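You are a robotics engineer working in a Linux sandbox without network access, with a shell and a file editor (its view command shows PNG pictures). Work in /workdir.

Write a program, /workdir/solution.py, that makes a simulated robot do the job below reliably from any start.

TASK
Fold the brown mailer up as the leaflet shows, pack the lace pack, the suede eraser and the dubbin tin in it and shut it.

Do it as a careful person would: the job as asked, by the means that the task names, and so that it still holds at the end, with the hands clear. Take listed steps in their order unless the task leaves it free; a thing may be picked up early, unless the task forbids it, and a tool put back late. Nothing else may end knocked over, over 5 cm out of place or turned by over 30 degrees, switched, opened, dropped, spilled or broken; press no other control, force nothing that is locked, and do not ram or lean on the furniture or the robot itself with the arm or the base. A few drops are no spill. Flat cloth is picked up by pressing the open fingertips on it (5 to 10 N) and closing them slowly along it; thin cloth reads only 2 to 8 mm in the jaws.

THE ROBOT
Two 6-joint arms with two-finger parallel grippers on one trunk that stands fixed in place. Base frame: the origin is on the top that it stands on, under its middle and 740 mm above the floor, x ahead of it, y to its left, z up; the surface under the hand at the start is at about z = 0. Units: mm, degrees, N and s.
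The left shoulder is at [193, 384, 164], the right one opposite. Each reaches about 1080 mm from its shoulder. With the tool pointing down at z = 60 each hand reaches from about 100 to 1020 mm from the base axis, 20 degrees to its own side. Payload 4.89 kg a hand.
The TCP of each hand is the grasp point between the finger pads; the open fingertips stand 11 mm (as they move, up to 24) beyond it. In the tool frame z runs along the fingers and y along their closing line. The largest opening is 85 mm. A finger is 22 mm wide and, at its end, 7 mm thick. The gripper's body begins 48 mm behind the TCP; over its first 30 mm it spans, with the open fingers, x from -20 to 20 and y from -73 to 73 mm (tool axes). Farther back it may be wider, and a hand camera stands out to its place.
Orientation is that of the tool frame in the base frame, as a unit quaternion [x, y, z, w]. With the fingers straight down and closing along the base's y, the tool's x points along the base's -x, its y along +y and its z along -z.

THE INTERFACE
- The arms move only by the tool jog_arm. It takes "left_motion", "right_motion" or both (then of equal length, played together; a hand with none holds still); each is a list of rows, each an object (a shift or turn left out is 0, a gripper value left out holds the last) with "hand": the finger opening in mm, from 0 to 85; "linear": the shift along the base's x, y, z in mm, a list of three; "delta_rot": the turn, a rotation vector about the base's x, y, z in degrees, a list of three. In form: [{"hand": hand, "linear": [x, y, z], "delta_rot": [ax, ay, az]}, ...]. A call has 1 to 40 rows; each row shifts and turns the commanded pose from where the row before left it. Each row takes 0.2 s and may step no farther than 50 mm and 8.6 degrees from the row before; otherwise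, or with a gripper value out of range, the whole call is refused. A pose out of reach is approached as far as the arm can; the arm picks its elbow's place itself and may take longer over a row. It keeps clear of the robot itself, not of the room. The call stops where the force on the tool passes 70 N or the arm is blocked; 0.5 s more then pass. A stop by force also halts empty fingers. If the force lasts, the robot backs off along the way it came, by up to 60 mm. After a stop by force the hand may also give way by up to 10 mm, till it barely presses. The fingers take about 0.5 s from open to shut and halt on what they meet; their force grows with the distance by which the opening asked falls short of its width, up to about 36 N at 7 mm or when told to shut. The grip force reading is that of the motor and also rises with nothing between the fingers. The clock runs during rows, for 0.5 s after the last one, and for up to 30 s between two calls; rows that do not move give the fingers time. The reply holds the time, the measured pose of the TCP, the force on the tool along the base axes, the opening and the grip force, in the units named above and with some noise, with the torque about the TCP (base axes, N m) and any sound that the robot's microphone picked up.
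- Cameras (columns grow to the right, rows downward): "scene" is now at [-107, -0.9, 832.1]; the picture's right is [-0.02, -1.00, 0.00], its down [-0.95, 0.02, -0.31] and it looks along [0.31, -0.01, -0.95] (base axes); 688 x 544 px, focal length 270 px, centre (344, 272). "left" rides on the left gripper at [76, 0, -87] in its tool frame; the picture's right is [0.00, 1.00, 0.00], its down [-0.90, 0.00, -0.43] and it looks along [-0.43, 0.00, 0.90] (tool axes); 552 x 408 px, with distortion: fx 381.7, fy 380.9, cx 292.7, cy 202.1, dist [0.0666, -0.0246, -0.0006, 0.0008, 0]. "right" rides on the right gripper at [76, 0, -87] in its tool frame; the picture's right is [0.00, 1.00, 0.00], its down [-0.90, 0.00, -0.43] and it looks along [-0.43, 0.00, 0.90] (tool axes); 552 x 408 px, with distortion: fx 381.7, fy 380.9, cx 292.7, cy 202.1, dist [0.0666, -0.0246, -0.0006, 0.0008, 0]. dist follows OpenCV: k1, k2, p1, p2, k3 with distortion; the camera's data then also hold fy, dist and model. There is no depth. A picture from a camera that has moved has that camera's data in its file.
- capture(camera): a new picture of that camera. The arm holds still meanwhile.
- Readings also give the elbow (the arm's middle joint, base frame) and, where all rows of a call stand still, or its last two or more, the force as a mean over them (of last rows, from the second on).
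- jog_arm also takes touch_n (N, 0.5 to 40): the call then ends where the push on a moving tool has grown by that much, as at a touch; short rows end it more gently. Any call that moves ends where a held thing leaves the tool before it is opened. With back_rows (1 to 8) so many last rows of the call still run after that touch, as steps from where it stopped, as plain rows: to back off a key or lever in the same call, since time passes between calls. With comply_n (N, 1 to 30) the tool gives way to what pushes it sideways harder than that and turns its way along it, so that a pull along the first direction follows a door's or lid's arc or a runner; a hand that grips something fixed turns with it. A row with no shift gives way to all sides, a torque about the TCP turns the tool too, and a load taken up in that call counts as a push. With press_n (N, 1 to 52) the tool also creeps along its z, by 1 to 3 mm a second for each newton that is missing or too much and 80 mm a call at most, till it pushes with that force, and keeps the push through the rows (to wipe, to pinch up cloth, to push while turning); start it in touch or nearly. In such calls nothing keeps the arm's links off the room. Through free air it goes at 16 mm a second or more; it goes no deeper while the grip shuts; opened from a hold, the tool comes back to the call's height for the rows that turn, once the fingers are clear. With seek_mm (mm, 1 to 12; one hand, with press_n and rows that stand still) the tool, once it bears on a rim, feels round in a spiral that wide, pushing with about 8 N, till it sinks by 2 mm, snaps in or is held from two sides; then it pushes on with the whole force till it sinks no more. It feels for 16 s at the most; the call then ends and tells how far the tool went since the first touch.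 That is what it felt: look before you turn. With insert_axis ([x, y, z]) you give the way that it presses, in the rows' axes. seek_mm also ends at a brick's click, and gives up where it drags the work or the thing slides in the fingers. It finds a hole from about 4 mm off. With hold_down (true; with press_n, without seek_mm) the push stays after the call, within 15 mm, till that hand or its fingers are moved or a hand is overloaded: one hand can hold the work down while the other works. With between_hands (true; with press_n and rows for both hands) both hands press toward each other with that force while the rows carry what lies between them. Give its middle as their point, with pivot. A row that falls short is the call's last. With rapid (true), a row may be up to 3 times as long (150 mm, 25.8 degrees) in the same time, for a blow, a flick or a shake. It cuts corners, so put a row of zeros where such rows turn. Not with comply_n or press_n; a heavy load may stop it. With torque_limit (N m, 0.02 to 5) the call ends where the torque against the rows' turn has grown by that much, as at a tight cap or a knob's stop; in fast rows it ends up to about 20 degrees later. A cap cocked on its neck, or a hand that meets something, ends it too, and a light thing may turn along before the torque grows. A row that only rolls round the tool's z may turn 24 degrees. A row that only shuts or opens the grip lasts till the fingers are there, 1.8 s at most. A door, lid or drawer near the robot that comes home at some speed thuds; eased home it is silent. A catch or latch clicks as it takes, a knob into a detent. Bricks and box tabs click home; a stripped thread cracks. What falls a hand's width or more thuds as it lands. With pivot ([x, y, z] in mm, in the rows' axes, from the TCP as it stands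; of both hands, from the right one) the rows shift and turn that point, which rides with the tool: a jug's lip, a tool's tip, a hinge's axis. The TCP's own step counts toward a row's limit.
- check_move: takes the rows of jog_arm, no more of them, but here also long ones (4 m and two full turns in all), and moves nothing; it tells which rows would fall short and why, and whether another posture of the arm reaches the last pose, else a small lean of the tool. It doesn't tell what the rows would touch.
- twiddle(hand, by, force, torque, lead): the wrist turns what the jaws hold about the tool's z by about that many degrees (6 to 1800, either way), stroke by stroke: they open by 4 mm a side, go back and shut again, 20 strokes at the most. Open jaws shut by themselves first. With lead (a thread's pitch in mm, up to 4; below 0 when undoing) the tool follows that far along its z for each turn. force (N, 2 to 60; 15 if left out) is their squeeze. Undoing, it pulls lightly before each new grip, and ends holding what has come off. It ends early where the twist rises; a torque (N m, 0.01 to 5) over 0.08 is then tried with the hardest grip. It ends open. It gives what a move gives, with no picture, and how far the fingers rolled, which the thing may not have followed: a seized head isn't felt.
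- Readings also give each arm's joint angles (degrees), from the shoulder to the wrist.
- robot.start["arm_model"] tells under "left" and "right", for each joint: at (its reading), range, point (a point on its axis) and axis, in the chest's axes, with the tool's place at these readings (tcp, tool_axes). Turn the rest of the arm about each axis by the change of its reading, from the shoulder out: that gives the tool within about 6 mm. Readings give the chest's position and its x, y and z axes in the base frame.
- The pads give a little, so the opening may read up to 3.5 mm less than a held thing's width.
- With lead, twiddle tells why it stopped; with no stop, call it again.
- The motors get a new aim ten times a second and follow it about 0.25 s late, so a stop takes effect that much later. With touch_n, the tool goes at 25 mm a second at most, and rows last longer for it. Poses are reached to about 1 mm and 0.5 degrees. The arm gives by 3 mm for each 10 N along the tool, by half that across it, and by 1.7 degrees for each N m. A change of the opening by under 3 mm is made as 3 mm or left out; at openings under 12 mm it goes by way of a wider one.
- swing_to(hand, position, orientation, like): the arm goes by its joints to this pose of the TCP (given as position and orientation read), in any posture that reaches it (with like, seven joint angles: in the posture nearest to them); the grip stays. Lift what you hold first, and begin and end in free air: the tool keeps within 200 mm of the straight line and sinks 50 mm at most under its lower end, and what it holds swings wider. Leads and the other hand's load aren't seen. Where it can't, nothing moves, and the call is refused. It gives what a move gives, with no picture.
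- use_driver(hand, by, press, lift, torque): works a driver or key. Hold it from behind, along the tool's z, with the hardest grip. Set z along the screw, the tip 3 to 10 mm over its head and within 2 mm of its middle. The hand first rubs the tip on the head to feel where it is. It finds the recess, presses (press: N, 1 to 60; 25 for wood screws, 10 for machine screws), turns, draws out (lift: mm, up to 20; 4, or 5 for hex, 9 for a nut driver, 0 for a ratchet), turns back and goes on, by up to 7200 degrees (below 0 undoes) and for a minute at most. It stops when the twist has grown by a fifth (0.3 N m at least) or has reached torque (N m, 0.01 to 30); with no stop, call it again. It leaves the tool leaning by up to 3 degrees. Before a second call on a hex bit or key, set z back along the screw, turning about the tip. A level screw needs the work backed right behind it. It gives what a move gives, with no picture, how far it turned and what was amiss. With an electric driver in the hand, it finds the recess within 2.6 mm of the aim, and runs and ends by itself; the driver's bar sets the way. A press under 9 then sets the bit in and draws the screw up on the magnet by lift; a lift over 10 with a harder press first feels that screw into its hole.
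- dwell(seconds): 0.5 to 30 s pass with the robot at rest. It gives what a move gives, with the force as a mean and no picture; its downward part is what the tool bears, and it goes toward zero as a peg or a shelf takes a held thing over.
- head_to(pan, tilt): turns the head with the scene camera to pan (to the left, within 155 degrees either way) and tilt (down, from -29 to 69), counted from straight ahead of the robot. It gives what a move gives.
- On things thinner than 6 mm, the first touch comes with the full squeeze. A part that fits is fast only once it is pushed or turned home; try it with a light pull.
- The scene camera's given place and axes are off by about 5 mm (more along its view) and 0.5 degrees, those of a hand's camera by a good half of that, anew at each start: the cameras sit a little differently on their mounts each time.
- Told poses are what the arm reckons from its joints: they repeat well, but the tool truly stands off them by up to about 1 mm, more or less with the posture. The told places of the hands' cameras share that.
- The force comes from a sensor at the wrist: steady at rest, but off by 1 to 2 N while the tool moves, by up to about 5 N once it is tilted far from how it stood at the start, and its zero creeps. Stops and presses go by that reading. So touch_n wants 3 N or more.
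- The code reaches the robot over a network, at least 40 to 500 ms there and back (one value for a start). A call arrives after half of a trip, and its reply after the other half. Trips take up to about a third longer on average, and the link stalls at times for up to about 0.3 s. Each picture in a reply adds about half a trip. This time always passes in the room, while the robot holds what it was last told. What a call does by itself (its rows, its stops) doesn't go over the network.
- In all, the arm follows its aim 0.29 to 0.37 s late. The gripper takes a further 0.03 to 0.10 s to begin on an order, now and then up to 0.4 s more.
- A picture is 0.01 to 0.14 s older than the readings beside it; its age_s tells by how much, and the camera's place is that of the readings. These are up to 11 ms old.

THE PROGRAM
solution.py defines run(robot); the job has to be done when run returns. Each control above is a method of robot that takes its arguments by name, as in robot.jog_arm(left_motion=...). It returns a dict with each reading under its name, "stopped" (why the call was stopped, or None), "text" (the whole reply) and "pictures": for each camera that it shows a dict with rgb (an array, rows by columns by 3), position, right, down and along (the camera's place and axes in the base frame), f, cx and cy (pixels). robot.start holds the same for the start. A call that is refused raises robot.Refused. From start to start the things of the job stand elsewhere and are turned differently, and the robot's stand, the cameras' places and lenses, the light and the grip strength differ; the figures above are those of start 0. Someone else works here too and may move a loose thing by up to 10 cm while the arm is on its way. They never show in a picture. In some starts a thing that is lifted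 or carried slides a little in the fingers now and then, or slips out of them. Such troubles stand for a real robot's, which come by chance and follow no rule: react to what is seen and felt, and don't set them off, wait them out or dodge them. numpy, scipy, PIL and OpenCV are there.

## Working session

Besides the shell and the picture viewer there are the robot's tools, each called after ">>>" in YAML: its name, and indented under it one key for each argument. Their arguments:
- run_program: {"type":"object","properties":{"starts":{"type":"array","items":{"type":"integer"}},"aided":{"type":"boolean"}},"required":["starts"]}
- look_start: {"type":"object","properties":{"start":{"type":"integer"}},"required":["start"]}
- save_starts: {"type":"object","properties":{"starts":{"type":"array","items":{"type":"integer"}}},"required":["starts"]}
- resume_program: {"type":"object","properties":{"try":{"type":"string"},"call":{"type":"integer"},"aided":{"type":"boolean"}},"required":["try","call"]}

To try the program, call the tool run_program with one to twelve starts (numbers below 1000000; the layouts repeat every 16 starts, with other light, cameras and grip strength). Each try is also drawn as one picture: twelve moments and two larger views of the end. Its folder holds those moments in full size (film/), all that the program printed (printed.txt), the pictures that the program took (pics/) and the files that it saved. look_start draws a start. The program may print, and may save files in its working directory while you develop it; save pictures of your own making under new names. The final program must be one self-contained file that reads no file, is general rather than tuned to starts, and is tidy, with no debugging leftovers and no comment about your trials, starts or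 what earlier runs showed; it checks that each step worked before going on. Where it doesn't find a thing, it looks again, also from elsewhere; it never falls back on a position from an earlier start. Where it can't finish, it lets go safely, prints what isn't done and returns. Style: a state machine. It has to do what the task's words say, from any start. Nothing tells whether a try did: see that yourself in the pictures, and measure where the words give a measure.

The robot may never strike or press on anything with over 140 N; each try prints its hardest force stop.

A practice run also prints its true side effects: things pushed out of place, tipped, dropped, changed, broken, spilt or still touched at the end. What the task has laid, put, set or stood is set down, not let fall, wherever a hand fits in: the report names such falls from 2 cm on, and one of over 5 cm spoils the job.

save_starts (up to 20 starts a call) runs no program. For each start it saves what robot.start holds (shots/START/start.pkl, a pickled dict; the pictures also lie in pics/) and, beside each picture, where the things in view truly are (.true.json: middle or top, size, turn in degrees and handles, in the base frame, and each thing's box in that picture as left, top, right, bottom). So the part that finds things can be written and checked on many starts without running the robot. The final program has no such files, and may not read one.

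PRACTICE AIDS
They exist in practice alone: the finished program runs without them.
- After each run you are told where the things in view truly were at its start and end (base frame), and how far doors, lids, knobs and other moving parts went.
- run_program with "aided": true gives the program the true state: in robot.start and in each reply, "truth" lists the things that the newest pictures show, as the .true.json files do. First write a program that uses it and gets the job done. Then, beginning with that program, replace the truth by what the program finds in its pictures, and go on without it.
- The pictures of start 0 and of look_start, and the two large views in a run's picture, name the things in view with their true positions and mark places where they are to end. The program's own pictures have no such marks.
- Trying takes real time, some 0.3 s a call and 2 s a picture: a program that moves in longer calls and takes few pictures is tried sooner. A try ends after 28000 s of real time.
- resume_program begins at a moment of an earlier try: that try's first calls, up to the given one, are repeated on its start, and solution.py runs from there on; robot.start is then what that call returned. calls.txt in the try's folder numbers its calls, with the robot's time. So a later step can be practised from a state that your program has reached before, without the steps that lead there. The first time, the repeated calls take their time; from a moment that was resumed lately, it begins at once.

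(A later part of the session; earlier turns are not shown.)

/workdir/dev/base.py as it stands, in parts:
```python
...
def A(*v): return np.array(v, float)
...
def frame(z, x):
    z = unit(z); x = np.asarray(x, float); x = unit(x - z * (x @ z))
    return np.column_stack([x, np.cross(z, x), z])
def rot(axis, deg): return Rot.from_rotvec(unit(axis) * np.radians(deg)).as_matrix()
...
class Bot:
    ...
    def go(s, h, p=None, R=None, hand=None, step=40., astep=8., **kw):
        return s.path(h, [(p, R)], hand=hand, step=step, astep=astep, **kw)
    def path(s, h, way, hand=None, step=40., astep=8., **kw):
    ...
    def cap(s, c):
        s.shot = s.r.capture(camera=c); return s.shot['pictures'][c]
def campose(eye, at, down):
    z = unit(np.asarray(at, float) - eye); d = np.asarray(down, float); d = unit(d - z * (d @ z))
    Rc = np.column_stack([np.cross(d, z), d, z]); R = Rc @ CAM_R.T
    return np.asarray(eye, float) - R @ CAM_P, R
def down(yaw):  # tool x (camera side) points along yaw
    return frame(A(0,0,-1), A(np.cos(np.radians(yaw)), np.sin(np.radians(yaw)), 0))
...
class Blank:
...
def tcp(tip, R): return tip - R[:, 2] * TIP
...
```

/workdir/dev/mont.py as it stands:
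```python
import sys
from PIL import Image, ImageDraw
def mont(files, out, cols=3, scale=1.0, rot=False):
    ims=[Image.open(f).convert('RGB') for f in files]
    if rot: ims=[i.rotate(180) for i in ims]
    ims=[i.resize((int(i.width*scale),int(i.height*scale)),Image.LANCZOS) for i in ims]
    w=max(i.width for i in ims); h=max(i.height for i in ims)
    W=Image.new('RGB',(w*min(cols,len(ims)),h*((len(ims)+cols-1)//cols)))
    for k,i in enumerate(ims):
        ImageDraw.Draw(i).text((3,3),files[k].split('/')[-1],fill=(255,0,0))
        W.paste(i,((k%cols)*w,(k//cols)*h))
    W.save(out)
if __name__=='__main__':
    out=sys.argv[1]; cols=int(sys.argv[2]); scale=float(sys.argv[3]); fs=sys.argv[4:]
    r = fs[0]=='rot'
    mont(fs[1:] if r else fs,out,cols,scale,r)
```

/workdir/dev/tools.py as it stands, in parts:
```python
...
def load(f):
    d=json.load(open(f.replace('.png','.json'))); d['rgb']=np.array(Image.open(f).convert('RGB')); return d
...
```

```bash
cd /workdir
cat > dev/kin.py <<'EOF'
import numpy as np
Z=np.array([0,0,1.]); MIR=np.array([1,-1,1.])
def ik(hand,p,R,flip=1):
    """returns (q deg[6], capsules list) or None"""
    p=np.asarray(p,float); t=R[:,2].copy(); x=R[:,0].copy()
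    if hand=='left': p=p*MIR; t=t*MIR; x=x*MIR
    B=np.array([60,-420,163.5]); W3=p-242*t; r=W3-B; rho=np.hypot(r[0],r[1])
    if rho<135: return None
    q1=np.arctan2(r[1],r[0])-np.arcsin(134/rho)
    d=np.array([np.cos(q1),np.sin(q1),0]); n=np.array([-d[1],d[0],0])
    e5=np.cross(t,n); s=np.linalg.norm(e5); e5=flip*e5/s
    q6=flip*np.arctan2(s,t@n)
    W2=W3-100*e5; a=(W2-B)@d; h=W2[2]-B[2]; L=np.hypot(a,h)
    c=(L*L-425**2-392**2)/(2*425*392)
    if abs(c)>1: return None
    q4=np.arccos(c); q2=np.arctan2(a,h)-np.arctan2(392*np.sin(q4),425+392*np.cos(q4))
    e2=np.sin(q2)*d+np.cos(q2)*Z; e3=np.sin(q2+q4)*d+np.cos(q2+q4)*Z
    q5=q2+q4+np.pi/2-np.arctan2(e5@d,e5@Z)
    q5=(np.degrees(q5)+76.5)%360-76.5
    q7=np.arctan2(np.cross(-e5,x)@t,-e5@x)
    S=B+138*n; E=S+425*e2-131*n; W1=E+392*e3
    caps=[('sh',B-100*Z,B+20*Z,60),('ua0',S-100*n,S+20*n,60),('ua',S,S+400*e2,50),('el',E+20*n,E+140*n,55),('fa',E+10*e3,E+390*e3,38),
          ('w1',W1-20*n,W1+120*n,40),('w2',W2-20*e5,W2+100*e5,40),('w3',W3-20*t,W3+60*t,40),('body',W3+60*t,W3+125*t,39),('base',B*[1,1,0],B*[1,1,0]+20*Z,75)]
    if hand=='left': caps=[(k,a*MIR,b*MIR,r) for k,a,b,r in caps]
    return np.array([np.degrees(q1),np.degrees(q2),np.degrees(q4),q5,np.degrees(q6),np.degrees(q7)]),caps
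def tipz(g): return np.interp(g,[0,20,40,60,85],[23.8,23.9,22.5,18.9,10.8])
def handcaps(p,R,g=0):
    w=g/2; tz=tipz(g); ky=np.interp(g,[0,40,85],[56,64,65]); kz=np.interp(g,[0,40,85],[-60,-70,-85])
    L=[('cam',(86,-6,-98),(86,6,-98),19),('lamp',(-45,-5,-92),(-45,5,-108),13),('palm',(0,-20,-75),(0,20,-75),22)]
    for s in (1,-1):
        L+=[('fin',(0,s*(w+4),tz-9),(0,s*(w+6),tz-40),11),('link',(0,s*(w+18),tz-46),(0,s*ky,kz),15)]
    return [(k,p+R@np.array(a,float),p+R@np.array(b,float),r) for k,a,b,r in L]
def segdist(a0,a1,b0,b1):
    d1=a1-a0; d2=b1-b0; r=a0-b0
    a=(d1*d1).sum(-1); e=(d2*d2).sum(-1); f=(d2*r).sum(-1); c=(d1*r).sum(-1); b=(d1*d2).sum(-1)
    den=a*e-b*b; s=np.clip((b*f-c*e)/np.maximum(den,1e-9),0,1)
    t=np.clip((b*s+f)/e,0,1); s=np.clip((b*t-c)/a,0,1)
    return np.linalg.norm(a0+d1*s[...,None]-b0-d2*t[...,None],axis=-1)
def pairs(A,B):
    a0=np.array([c[1] for c in A],float)[:,None]; a1=np.array([c[2] for c in A],float)[:,None]; ar=np.array([c[3] for c in A])[:,None]
    b0=np.array([c[1] for c in B],float)[None]; b1=np.array([c[2] for c in B],float)[None]; br=np.array([c[3] for c in B])[None]
    D=segdist(a0,a1,b0,b1)-ar-br; i,j=np.unravel_index(D.argmin(),D.shape)
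    return round(float(D[i,j]),0),A[i][0]+'-'+B[j][0]
POST=[('post',np.array([0,0,0.]),np.array([0,0,60.]),45),('brk',np.array([-60,0,120.]),np.array([35,0,120.]),24),('pole',np.array([0,0,120.]),np.array([-130,0,650.]),22),('pole2',np.array([-130,0,650.]),np.array([-130,0,850.]),50)]
def arm(hand,p,R,g=0,flip=1):
    r=ik(hand,p,R,flip)
    if r is None: return None
    return r[0],r[1]+handcaps(np.asarray(p,float),R,g)
def selfclear(caps):
    near=[c for c in caps if c[0] in('sh','ua0','ua','base')]
    far=[c for c in caps if c[0] not in('sh','ua0','ua','base','el','fa')]
    a=pairs(far,near)
    b=pairs([c for c in far if c[0] not in ('w1','w2')],[c for c in caps if c[0]=='fa'])
    c=pairs([c for c in caps if c[0]=='fa'],[c for c in caps if c[0] in('sh','base','ua0')])
    return min(a,b,c)
EOF
python3 - <<'EOF'
import sys; sys.path.insert(0,'/workdir/dev')
from base import *; from kin import *
print(ik('right',A(383.2,63.6,291),down(180))[0], ik('left',A(290.8,756,232.9),down(180))[0])
R=Rot.from_quat([-0.04,0.977,0.009,0.207]).as_matrix(); print(ik('right',A(447.9,-111.9,171.7),R)[0],'[27.3, -1.6, 0.0, 128.2, 148.8, 99.0, 20.8]')
R=Rot.from_quat([0.597, 0.599, -0.378, 0.377]).as_matrix(); print(ik('left',A(249.4,108.9,301.1),R)[0],'[-13.5, -48.7, 0.0, 138.0, 63.3, 28.6, -119.0]')
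la=arm('left',A(249.3,108.4,301.3),R,85); ra=arm('right',A(300.8,52.2,29.7),down(180)); print(pairs(la[1],ra[1]))
B = Blank((153.5, -127), -92.2); Rr = frame(B.D(-0.3, 0, -1), B.D(1, 0, 0))
a=arm('right',A(153.3,-134,70.6),Rr); print(a[0],selfclear(a[1]),pairs(a[1],POST))
EOF
cat > dev/p6.py <<'EOF'
def run(robot):
    b = Bot(robot)
    b.go('left', A(400, 600, 300), down(180), hand=0)
    out = []
    rng = np.random.default_rng(0)
    for home, n in ((A(330, -100, 150), 70),):
        b.go('right', home, down(-90), hand=0)
        for i in range(n):
            if i < 35: tip = A(rng.uniform(80, 260), rng.uniform(-330, -100), rng.uniform(0, 100)); az = rng.uniform(-150, -30); tl = rng.uniform(0, 70)
            else: tip = A(rng.uniform(-20, 100), rng.uniform(-80, 60), rng.uniform(0, 300)); az = rng.uniform(-180, 180); tl = rng.uniform(0, 30)
            R = rot(A(-np.sin(np.radians(az)), np.cos(np.radians(az)), 0), tl) @ down(rng.uniform(-180, 90) if i % 2 else -90)
            p0, R0 = b.cmd['right']; p = tcp(tip, R)
            rv = Rot.from_matrix(R @ R0.T).as_rotvec(degrees=True)
            rows = [{'linear': ((p - p0) / 40).tolist(), 'delta_rot': (rv / 40).tolist()}] * 40
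            t = robot.check_move(right_motion=rows)['text']
            out.append((p0.tolist(), R0.tolist(), p.tolist(), rv.tolist(), t))
    json.dump(out, open('cm.json', 'w'))
    for eye, at in ((A(260, -200, 260), A(0, 0, 120)), (A(60, -300, 300), A(0, 0, 200)), (A(300, 0, 300), A(0, 0, 150))):
        b.go('right', *campose(eye, at, A(0, 0, -1)), hand=85); b.cap('right')
EOF
cat dev/base.py dev/p6.py > solution.py
```

```text
[42.9 10.4 86.7 97.1 90.  42.9] [-74.7 -12.7 117.9 105.3  90.  -74.7]
[ 27.2  -1.7 128.2 148.8  98.9  20.8] [27.3, -1.6, 0.0, 128.2, 148.8, 99.0, 20.8]
[ -13.4  -48.7  138.    63.4   28.6 -118.8] [-13.5, -48.7, 0.0, 138.0, 63.3, 28.6, -119.0]
(5.0, 'fin-w3')
[ 32.5 -29.6 158.7 138.8  76.3 -54.2] (33.0, 'w2-ua') (123.0, 'link-brk')
```

>>> run_program:
  starts: [7]
  aided: true

```text
start 7: the program ran to its end; ended at 25 s after 78 calls; force stops 0; side effects: none; picture: runs/012_start7/film.png
truly, at the start (base frame, mm): brown mailer middle [109.0, -130.0, 2.0], turned -95.0 degrees; lace pack middle [161.0, 284.0, 12.0], turned -90.0 degrees; brown mailer inside top [113.0, -130.0, 3.0], turned -95.0 degrees; suede eraser middle [105.0, 282.0, 12.0], turned -85.0 degrees; dubbin tin middle [37.0, 280.0, 13.0], turned -88.0 degrees; brown mailer left lid wing middle [292.0, -41.0, 2.0], turned to 0.0 degrees (shut 90.0, open 0.0); mailer leaflet middle [600.0, -126.0, 133.0], turned -92.0 degrees; brown mailer left back ear middle [205.0, -30.0, 2.0], turned to 0.0 degrees (shut 90.0, open 0.0); orange t-shirt middle [351.0, 300.0, 30.0], its own corners (two of the hem, then the upper outer ends) [[274.0, 321.0, 2.0], [340.0, 271.0, 4.0], [339.0, 214.0, 1.0], [296.0, 389.0, 1.0]], the middle of its top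 edge [450.0, 275.0, 9.0], 18% lying open; brown mailer tuck flap middle [368.0, -152.0, 2.0], turned to -0.0 degrees (shut 90.0, open 0.0); brown mailer lid middle [285.0, -145.0, 2.0], turned to -0.0 degrees (shut 90.0, open 0.0); brown mailer left inner wall middle [127.0, 76.0, 2.0], turned to 0.0 degrees (shut 90.0, open 0.0); brown mailer left wall top middle [123.0, 36.0, 2.0], turned to 0.0 degrees (shut 90.0, open 0.0); brown mailer left outer wall middle [120.0, -4.0, 2.0], turned to -0.0 degrees (shut 90.0, open 0.0); brown mailer back wall middle [198.0, -137.0, 2.0], turned to -0.0 degrees (shut 90.0, open 0.0); door middle [664.0, 950.0, 259.0], turned to 0.0 degrees (shut 0.0, open 100.0)
truly, at the end (base frame, mm): brown mailer middle [109.0, -130.0, 2.0], turned -95.0 degrees; lace pack middle [161.0, 284.0, 12.0], turned -90.0 degrees; brown mailer inside top [113.0, -130.0, 3.0], turned -95.0 degrees; suede eraser middle [105.0, 282.0, 12.0], turned -85.0 degrees; dubbin tin middle [37.0, 280.0, 13.0], turned -88.0 degrees; brown mailer left back ear middle [205.0, -30.0, 2.0], turned to 0.0 degrees (shut 90.0, open 0.0); brown mailer left lid wing middle [292.0, -41.0, 2.0], turned to 0.0 degrees (shut 90.0, open 0.0); brown mailer left outer wall middle [120.0, -4.0, 2.0], turned to -0.0 degrees (shut 90.0, open 0.0); brown mailer left wall top middle [123.0, 36.0, 2.0], turned to 0.0 degrees (shut 90.0, open 0.0); brown mailer left inner wall middle [127.0, 76.0, 2.0], turned to 0.0 degrees (shut 90.0, open 0.0); brown mailer back wall middle [198.0, -137.0, 2.0], turned to -0.0 degrees (shut 90.0, open 0.0); brown mailer lid middle [285.0, -145.0, 2.0], turned to -0.0 degrees (shut 90.0, open 0.0); brown mailer left front ear middle [31.0,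 -15.0, 2.0], turned to -0.0 degrees (shut 90.0, open 0.0); brown mailer tuck flap middle [368.0, -152.0, 2.0], turned to -0.0 degrees (shut 90.0, open 0.0); brown mailer front wall middle [20.0, -122.0, 2.0], turned to -0.0 degrees (shut 90.0, open 0.0); brown mailer right back ear middle [187.0, -245.0, 2.0], turned to 0.0 degrees (shut 90.0, open 0.0)
truly, parts that move: brown mailer left lid wing turns from 90 (shut) to 0 (open) degrees: 0 at the start, 0 to 0 on the way, 0 at the end; brown mailer left back ear turns from 90 (shut) to 0 (open) degrees: 0 at the start, 0 to 0 on the way, 0 at the end; brown mailer tuck flap turns from 90 (shut) to 0 (open) degrees: -0 at the start, -0 to -0 on the way, -0 at the end; brown mailer lid turns from 90 (shut) to 0 (open) degrees: -0 at the start, -0 to -0 on the way, -0 at the end; brown mailer left inner wall turns from 90 (shut) to 0 (open) degrees: 0 at the start, 0 to 0 on the way, 0 at the end; brown mailer left wall top turns from 90 (shut) to 0 (open) degrees: 0 at the start, 0 to 0 on the way, 0 at the end; brown mailer left outer wall turns from 90 (shut) to 0 (open) degrees: -0 at the start, -0 to -0 on the way, -0 at the end; brown mailer back wall turns from 90 (shut) to 0 (open) degrees: -0 at the start, -0 to -0 on the way, -0 at the end
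   off by 143.8 right
```

```bash
cd /workdir; python3 - <<'EOF'
import sys,re; sys.path.insert(0,'/workdir/dev')
from base import *; from kin import *
D=json.load(open('runs/012_start7/cm.json'))
for i,(p0,R0,p,rv,t) in enumerate(D):
    p0=np.array(p0);R0=np.array(R0);p=np.array(p);rv=np.array(rv)
    m=re.search(r'\(row (\d+): ([^;]*);',t)
    def at(k):
        a=arm('right',p0+(p-p0)*k/40,Rot.from_rotvec(rv*k/40,degrees=True).as_matrix()@R0)
        return (a[0].round().astype(int).tolist(),selfclear(a[1]),pairs(a[1],POST)) if a else None
    if m: k=int(m.group(1)); print(i,k,m.group(2)[-22:],at(k),at(k-1)[1][0],at(k-1)[2][0])
    else:
        r=[at(k) for k in range(0,41,2)]; a=min(x[1] for x in r); c=min(x[2] for x in r)
        if a[0]<45 or c[0]<25: print(i,'ok',a,c, max(x[0][2] for x in r))
EOF
python3 dev/mont.py tmp/a.png 3 1.0 $(ls runs/012_start7/pics/*right.png | tail -3)
```

```text
0 17  meet the robot's body ([21, -27, 160, 157, 86, -68], (22.0, 'w2-ua'), (187.0, 'ua0-post')) 35.0 188.0
1 18  meet the robot's body ([7, -31, 161, 154, 64, -130], (20.0, 'w2-ua'), (181.0, 'ua0-post')) 30.0 181.0
2 38  meet the robot's body ([44, -20, 160, 143, 79, -46], (28.0, 'w2-ua'), (94.0, 'lamp-brk')) 33.0 97.0
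4 20  meet the robot's body ([0, -38, 160, 131, 56, -87], (27.0, 'w2-ua'), (183.0, 'ua0-brk')) 36.0 182.0
6 23  meet the robot's body ([-9, -36, 159, 117, 55, -101], (35.0, 'w1-sh'), (167.0, 'el-pole')) 40.0 178.0
7 26  meet the robot's body ([-8, -45, 159, 121, 64, -97], (34.0, 'w1-sh'), (187.0, 'ua0-brk')) 39.0 185.0
10 39  meet the robot's body ([31, -57, 155, 101, 88, -59], (18.0, 'cam-ua0'), (179.0, 'lamp-brk')) 24.0 178.0
11 26  meet the robot's body ([0, -48, 159, 113, 76, -149], (30.0, 'w1-sh'), (183.0, 'ua0-brk')) 36.0 182.0
12 24  meet the robot's body ([43, -20, 160, 166, 90, -47], (26.0, 'w2-ua'), (117.0, 'link-brk')) 34.0 120.0
13 37 (1 is at the shoulder) ([-19, -51, 153, 94, 63, 178], (35.0, 'lamp-ua0'), (136.0, 'el-pole')) 43.0 147.0
15 21  meet the robot's body ([7, -32, 160, 141, 59, -160], (24.0, 'w2-ua'), (181.0, 'ua0-post')) 30.0 181.0
17 27  meet the robot's body ([53, 14, 161, 224, 117, -143], (21.0, 'w2-ua0'), (143.0, 'lamp-brk')) 28.0 139.0
20 19  meet the robot's body ([10, -50, 161, 134, 81, -78], (22.0, 'w2-ua'), (181.0, 'ua0-post')) 31.0 181.0
22 ok (44.0, 'w2-ua') (101.0, 'link-brk') 157
23 21  meet the robot's body ([5, -34, 160, 142, 75, -113], (22.0, 'w2-ua'), (181.0, 'ua0-post')) 31.0 181.0
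24 23  meet the robot's body ([-4, -35, 161, 130, 57, -93], (23.0, 'w2-ua'), (184.0, 'ua0-brk')) 31.0 183.0
25 25  meet the robot's body ([19, -22, 160, 159, 67, -151], (22.0, 'w2-ua'), (179.0, 'lamp-brk')) 28.0 179.0
26 19  meet the robot's body ([28, -45, 160, 142, 87, -61], (24.0, 'w2-ua'), (177.0, 'link-brk')) 34.0 177.0
27 ok (43.0, 'w2-ua') (116.0, 'link-brk') 157
28 20  meet the robot's body ([28, -38, 160, 152, 81, -60], (22.0, 'w2-ua'), (161.0, 'link-brk')) 32.0 163.0
29 14  meet the robot's body ([19, -37, 160, 148, 77, -105], (22.0, 'w2-ua'), (185.0, 'ua0-post')) 37.0 187.0
30 31  meet the robot's body ([-9, -41, 148, 84, 74, -102], (-0.0, 'link-ua0'), (176.0, 'el-pole')) 9.0 184.0
31 23  meet the robot's body ([56, 2, 161, 198, 112, -110], (21.0, 'w2-ua0'), (105.0, 'lamp-brk')) 30.0 107.0
33 29  meet the robot's body ([3, -54, 153, 96, 82, -100], (4.0, 'link-ua0'), (182.0, 'ua0-post')) 15.0 181.0
34 27  meet the robot's body ([10, -35, 160, 143, 73, -77], (26.0, 'w2-ua'), (181.0, 'ua0-post')) 34.0 181.0
36 ok (84.0, 'w3-fa') (0.0, 'link-brk') 143
37 39  meet the robot's body ([79, -9, 119, 111, 92, -54], (85.0, 'w3-fa'), (-11.0, 'link-pole')) 85.0 -4.0
38 ok (80.0, 'w3-fa') (21.0, 'lamp-pole') 141
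39 ok (79.0, 'w3-fa') (4.0, 'fin-pole') 128
40 ok (77.0, 'w2-ua') (8.0, 'lamp-brk') 152
41 ok (85.0, 'w3-fa') (-7.0, 'palm-brk') 130
42 39  meet the robot's body ([82, -17, 122, 116, 103, -10], (83.0, 'w3-fa'), (-11.0, 'link-pole')) 83.0 -5.0
43 39  meet the robot's body ([82, -1, 118, 117, 95, -174], (84.0, 'w3-fa'), (-13.0, 'lamp-pole')) 84.0 -8.0
45 31 (1 is at the shoulder) ([47, -27, 126, 102, 81, 179], (84.0, 'w3-fa'), (123.0, 'link-pole')) 84.0 130.0
46 ok (85.0, 'w3-fa') (-0.0, 'link-pole') 129
48 39  meet the robot's body ([80, -15, 130, 125, 97, -11], (84.0, 'w3-fa'), (-4.0, 'link-pole')) 84.0 -2.0
49 36  meet the robot's body ([86, -15, 121, 121, 103, -124], (82.0, 'w3-fa'), (-13.0, 'body-pole')) 82.0 -6.0
50 37  meet the robot's body ([81, 4, 121, 126, 117, -9], (73.0, 'cam-fa'), (-15.0, 'w2-pole')) 73.0 -7.0
52 35  meet the robot's body ([77, -9, 125, 123, 97, -13], (84.0, 'w3-fa'), (-21.0, 'link-pole')) 84.0 -14.0
53 38  meet the robot's body ([66, -13, 133, 121, 73, 30], (81.0, 'w3-fa'), (-16.0, 'link-pole')) 81.0 -9.0
55 35  meet the robot's body ([81, 1, 110, 98, 97, -122], (84.0, 'w3-fa'), (-13.0, 'lamp-pole')) 84.0 -8.0
57 37  meet the robot's body ([73, 6, 127, 125, 91, 18], (85.0, 'w3-fa'), (-17.0, 'palm-brk')) 85.0 -15.0
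58 ok (85.0, 'w3-fa') (12.0, 'link-pole') 127
59 ok (85.0, 'w3-fa') (-17.0, 'link-brk') 130
61 ok (84.0, 'w3-fa') (-9.0, 'cam-pole') 131
62 ok (85.0, 'w3-fa') (18.0, 'link-pole') 126
63 31  meet the robot's body ([81, -5, 131, 130, 111, 28], (78.0, 'w3-fa'), (-14.0, 'w3-pole')) 79.0 -4.0
64 39  meet the robot's body ([62, 0, 145, 158, 74, -26], (81.0, 'w3-fa'), (-28.0, 'link-brk')) 81.0 -27.0
65 ok (83.0, 'w3-fa') (3.0, 'link-brk') 128
66 40  meet the robot's body ([72, 0, 143, 138, 86, -18], (84.0, 'w3-fa'), (-18.0, 'lamp-brk')) 84.0 -17.0
68 40  meet the robot's body ([64, 5, 140, 151, 76, -25], (81.0, 'w3-fa'), (-33.0, 'link-brk')) 82.0 -36.0
69 ok (84.0, 'w3-fa') (-4.0, 'link-pole') 140
```

View /workdir/tmp/a.png

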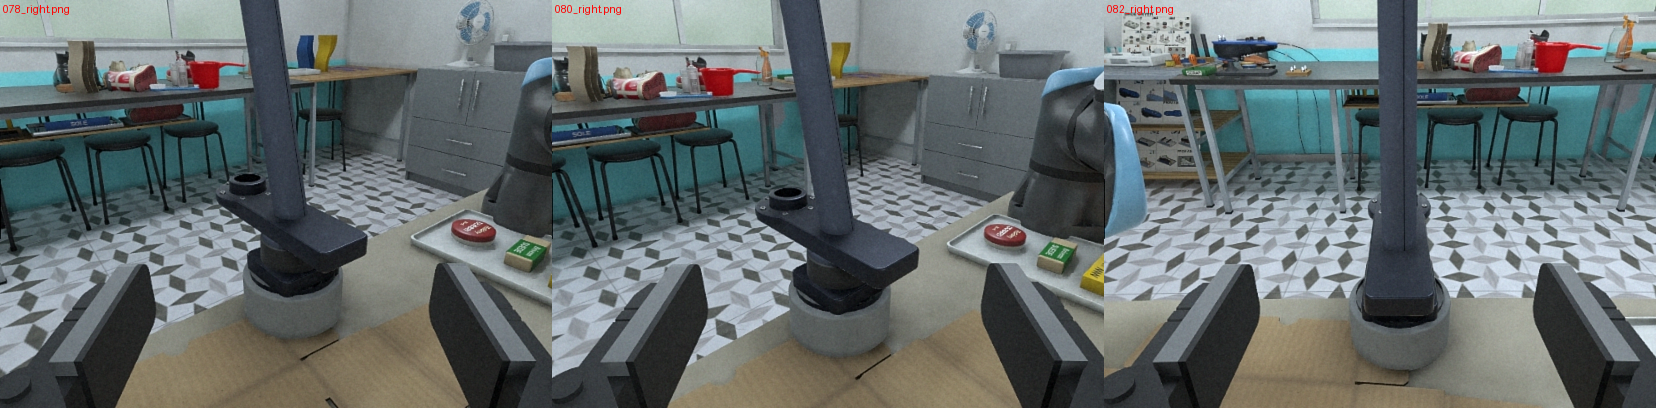

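```bash
cd /workdir && ls -la && cat dev/base.py && ls runs dev tmp | head -100
```

```text
total 44
drwxr-xr-x  8 agent agent 4096 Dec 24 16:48 .
drwxr-xr-x 22 root  root  4096 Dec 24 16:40 ..
drwxr-xr-x  2 agent agent 4096 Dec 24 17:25 dev
drwxr-xr-x  2 agent agent 4096 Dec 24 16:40 pics
drwxr-xr-x 13 agent agent 4096 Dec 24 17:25 runs
drwxr-xr-x 18 agent agent 4096 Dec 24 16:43 shots
-rw-r--r--  1 agent agent 5142 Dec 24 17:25 solution.py
drwxr-xr-x  3 agent agent 4096 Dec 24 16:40 start0
drwxr-xr-x  2 agent agent 4096 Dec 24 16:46 tmp
import numpy as np, cv2, json, pickle, math, time
from scipy.spatial.transform import Rotation as Rot, Slerp

def A(*v): return np.array(v, float)
def unit(v):
    v = np.asarray(v, float); return v / np.linalg.norm(v)
def frame(z, x):
    z = unit(z); x = np.asarray(x, float); x = unit(x - z * (x @ z))
    return np.column_stack([x, np.cross(z, x), z])
def rot(axis, deg): return Rot.from_rotvec(unit(axis) * np.radians(deg)).as_matrix()
CAM_P = A(76, 0, -87)
CAM_R = np.column_stack([A(0, 1, 0), A(-0.9035, 0, -0.4286), A(-0.4286, 0, 0.9035)])

class Bot:
    def __init__(s, robot):
        s.r = robot; s.last = robot.start
        s.cmd = {}
        for h in ('left', 'right'): s.sync(h)
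    def pos(s, h): return np.array(s.last[h + '_position'], float)
    def ori(s, h): return Rot.from_quat(s.last[h + '_orientation']).as_matrix()
    def force(s, h): return np.array(s.last[h + '_wrist_force'], float)
    def sync(s, h): s.cmd[h] = (s.pos(h), s.ori(h))
    def rows(s, h, way, step=40., astep=8., hand=None):
        p, R = s.cmd[h]; out = []
        for w in way:
            q, Q = w[0], w[1]
            q = p if q is None else np.asarray(q, float); Q = R if Q is None else Q
            rv = Rot.from_matrix(Q @ R.T).as_rotvec(degrees=True)
            n = max(1, int(np.ceil(max(np.linalg.norm(q - p) / step, np.linalg.norm(rv) / astep))))
            for i in range(n):
                r = {'linear': ((q - p) / n).tolist(), 'delta_rot': (rv / n).tolist()}
                g = w[2] if len(w) > 2 else hand
                if g is not None: r['hand'] = float(g)
                out.append(r)
            p, R = q, Q
        return out, (p, R)
    def go(s, h, p=None, R=None, hand=None, step=40., astep=8., **kw):
        return s.path(h, [(p, R)], hand=hand, step=step, astep=astep, **kw)
    def path(s, h, way, hand=None, step=40., astep=8., **kw):
        rows, end = s.rows(h, way, step, astep, hand)
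        for i in range(0, len(rows), 40):
            s.last = s.r.jog_arm(**{h + '_motion': rows[i:i + 40]}, **kw)
            if s.last['stopped']:
                print('   stopped', h, s.last['stopped'][:100]) if 'as much as was asked' not in s.last['stopped'] else 0; s.sync(h); return s.last
        s.cmd[h] = end
        e = np.linalg.norm(s.pos(h) - end[0])
        if e > 4: print('   off by', round(e, 1), h); s.sync(h)
        return s.last
    def cap(s, c):
        s.shot = s.r.capture(camera=c); return s.shot['pictures'][c]
def campose(eye, at, down):
    z = unit(np.asarray(at, float) - eye); d = np.asarray(down, float); d = unit(d - z * (d @ z))
    Rc = np.column_stack([np.cross(d, z), d, z]); R = Rc @ CAM_R.T
    return np.asarray(eye, float) - R @ CAM_P, R
def down(yaw):  # tool x (camera side) points along yaw
    return frame(A(0,0,-1), A(np.cos(np.radians(yaw)), np.sin(np.radians(yaw)), 0))
SHORT = {'left': 'l', 'right': 'r', 'front': 'f', 'back': 'b'}
def truth(rep):
    out = {}
    for t in rep.get('truth') or []:
        n = t['name'].replace('brown mailer ', '')
        out[n] = t
    return out
def angles(rep):
    T = truth(rep); s = ''
    if 'brown mailer' in T: t = T['brown mailer']; s = f"M{t['centre']} y{t['yaw']} t{t['tilt']} | "
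    return s + ', '.join(f"{''.join(w[0] for w in n.split()).upper()}={t['now']:.0f}" for n, t in sorted(T.items()) if 'now' in t and 'door' not in n)
class Blank:
    def __init__(s, c, yaw):
        a = np.radians(yaw); s.c = A(c[0], c[1], 0); s.yaw = yaw
        s.U = A(np.cos(a), np.sin(a), 0); s.V = A(-np.sin(a), np.cos(a), 0); s.Z = A(0, 0, 1)
        s.R = np.column_stack([s.U, s.V, s.Z])
    def P(s, u, v, z): return s.c + s.R @ A(u, v, z)
    def D(s, u, v, z): return s.R @ A(u, v, z)
    def loc(s, p): return (np.asarray(p) - s.c) @ s.R
TIP = 24.
def tcp(tip, R): return tip - R[:, 2] * TIP
np.set_printoptions(precision=1, suppress=True)
dev:
base.py
kin.py
mont.py
p1.py
p2.py
p3.py
p4.py
p5.py
p6.py
tools.py

runs:
002_start1
003_start0
004_start0
005_start0
006_start0
007_start0
008_start0
009_start0
010_start0
011_start0
012_start7

tmp:
a.png
b.png
c.png
sc0.png
sc1.png
sc2.png
sc3.png
```

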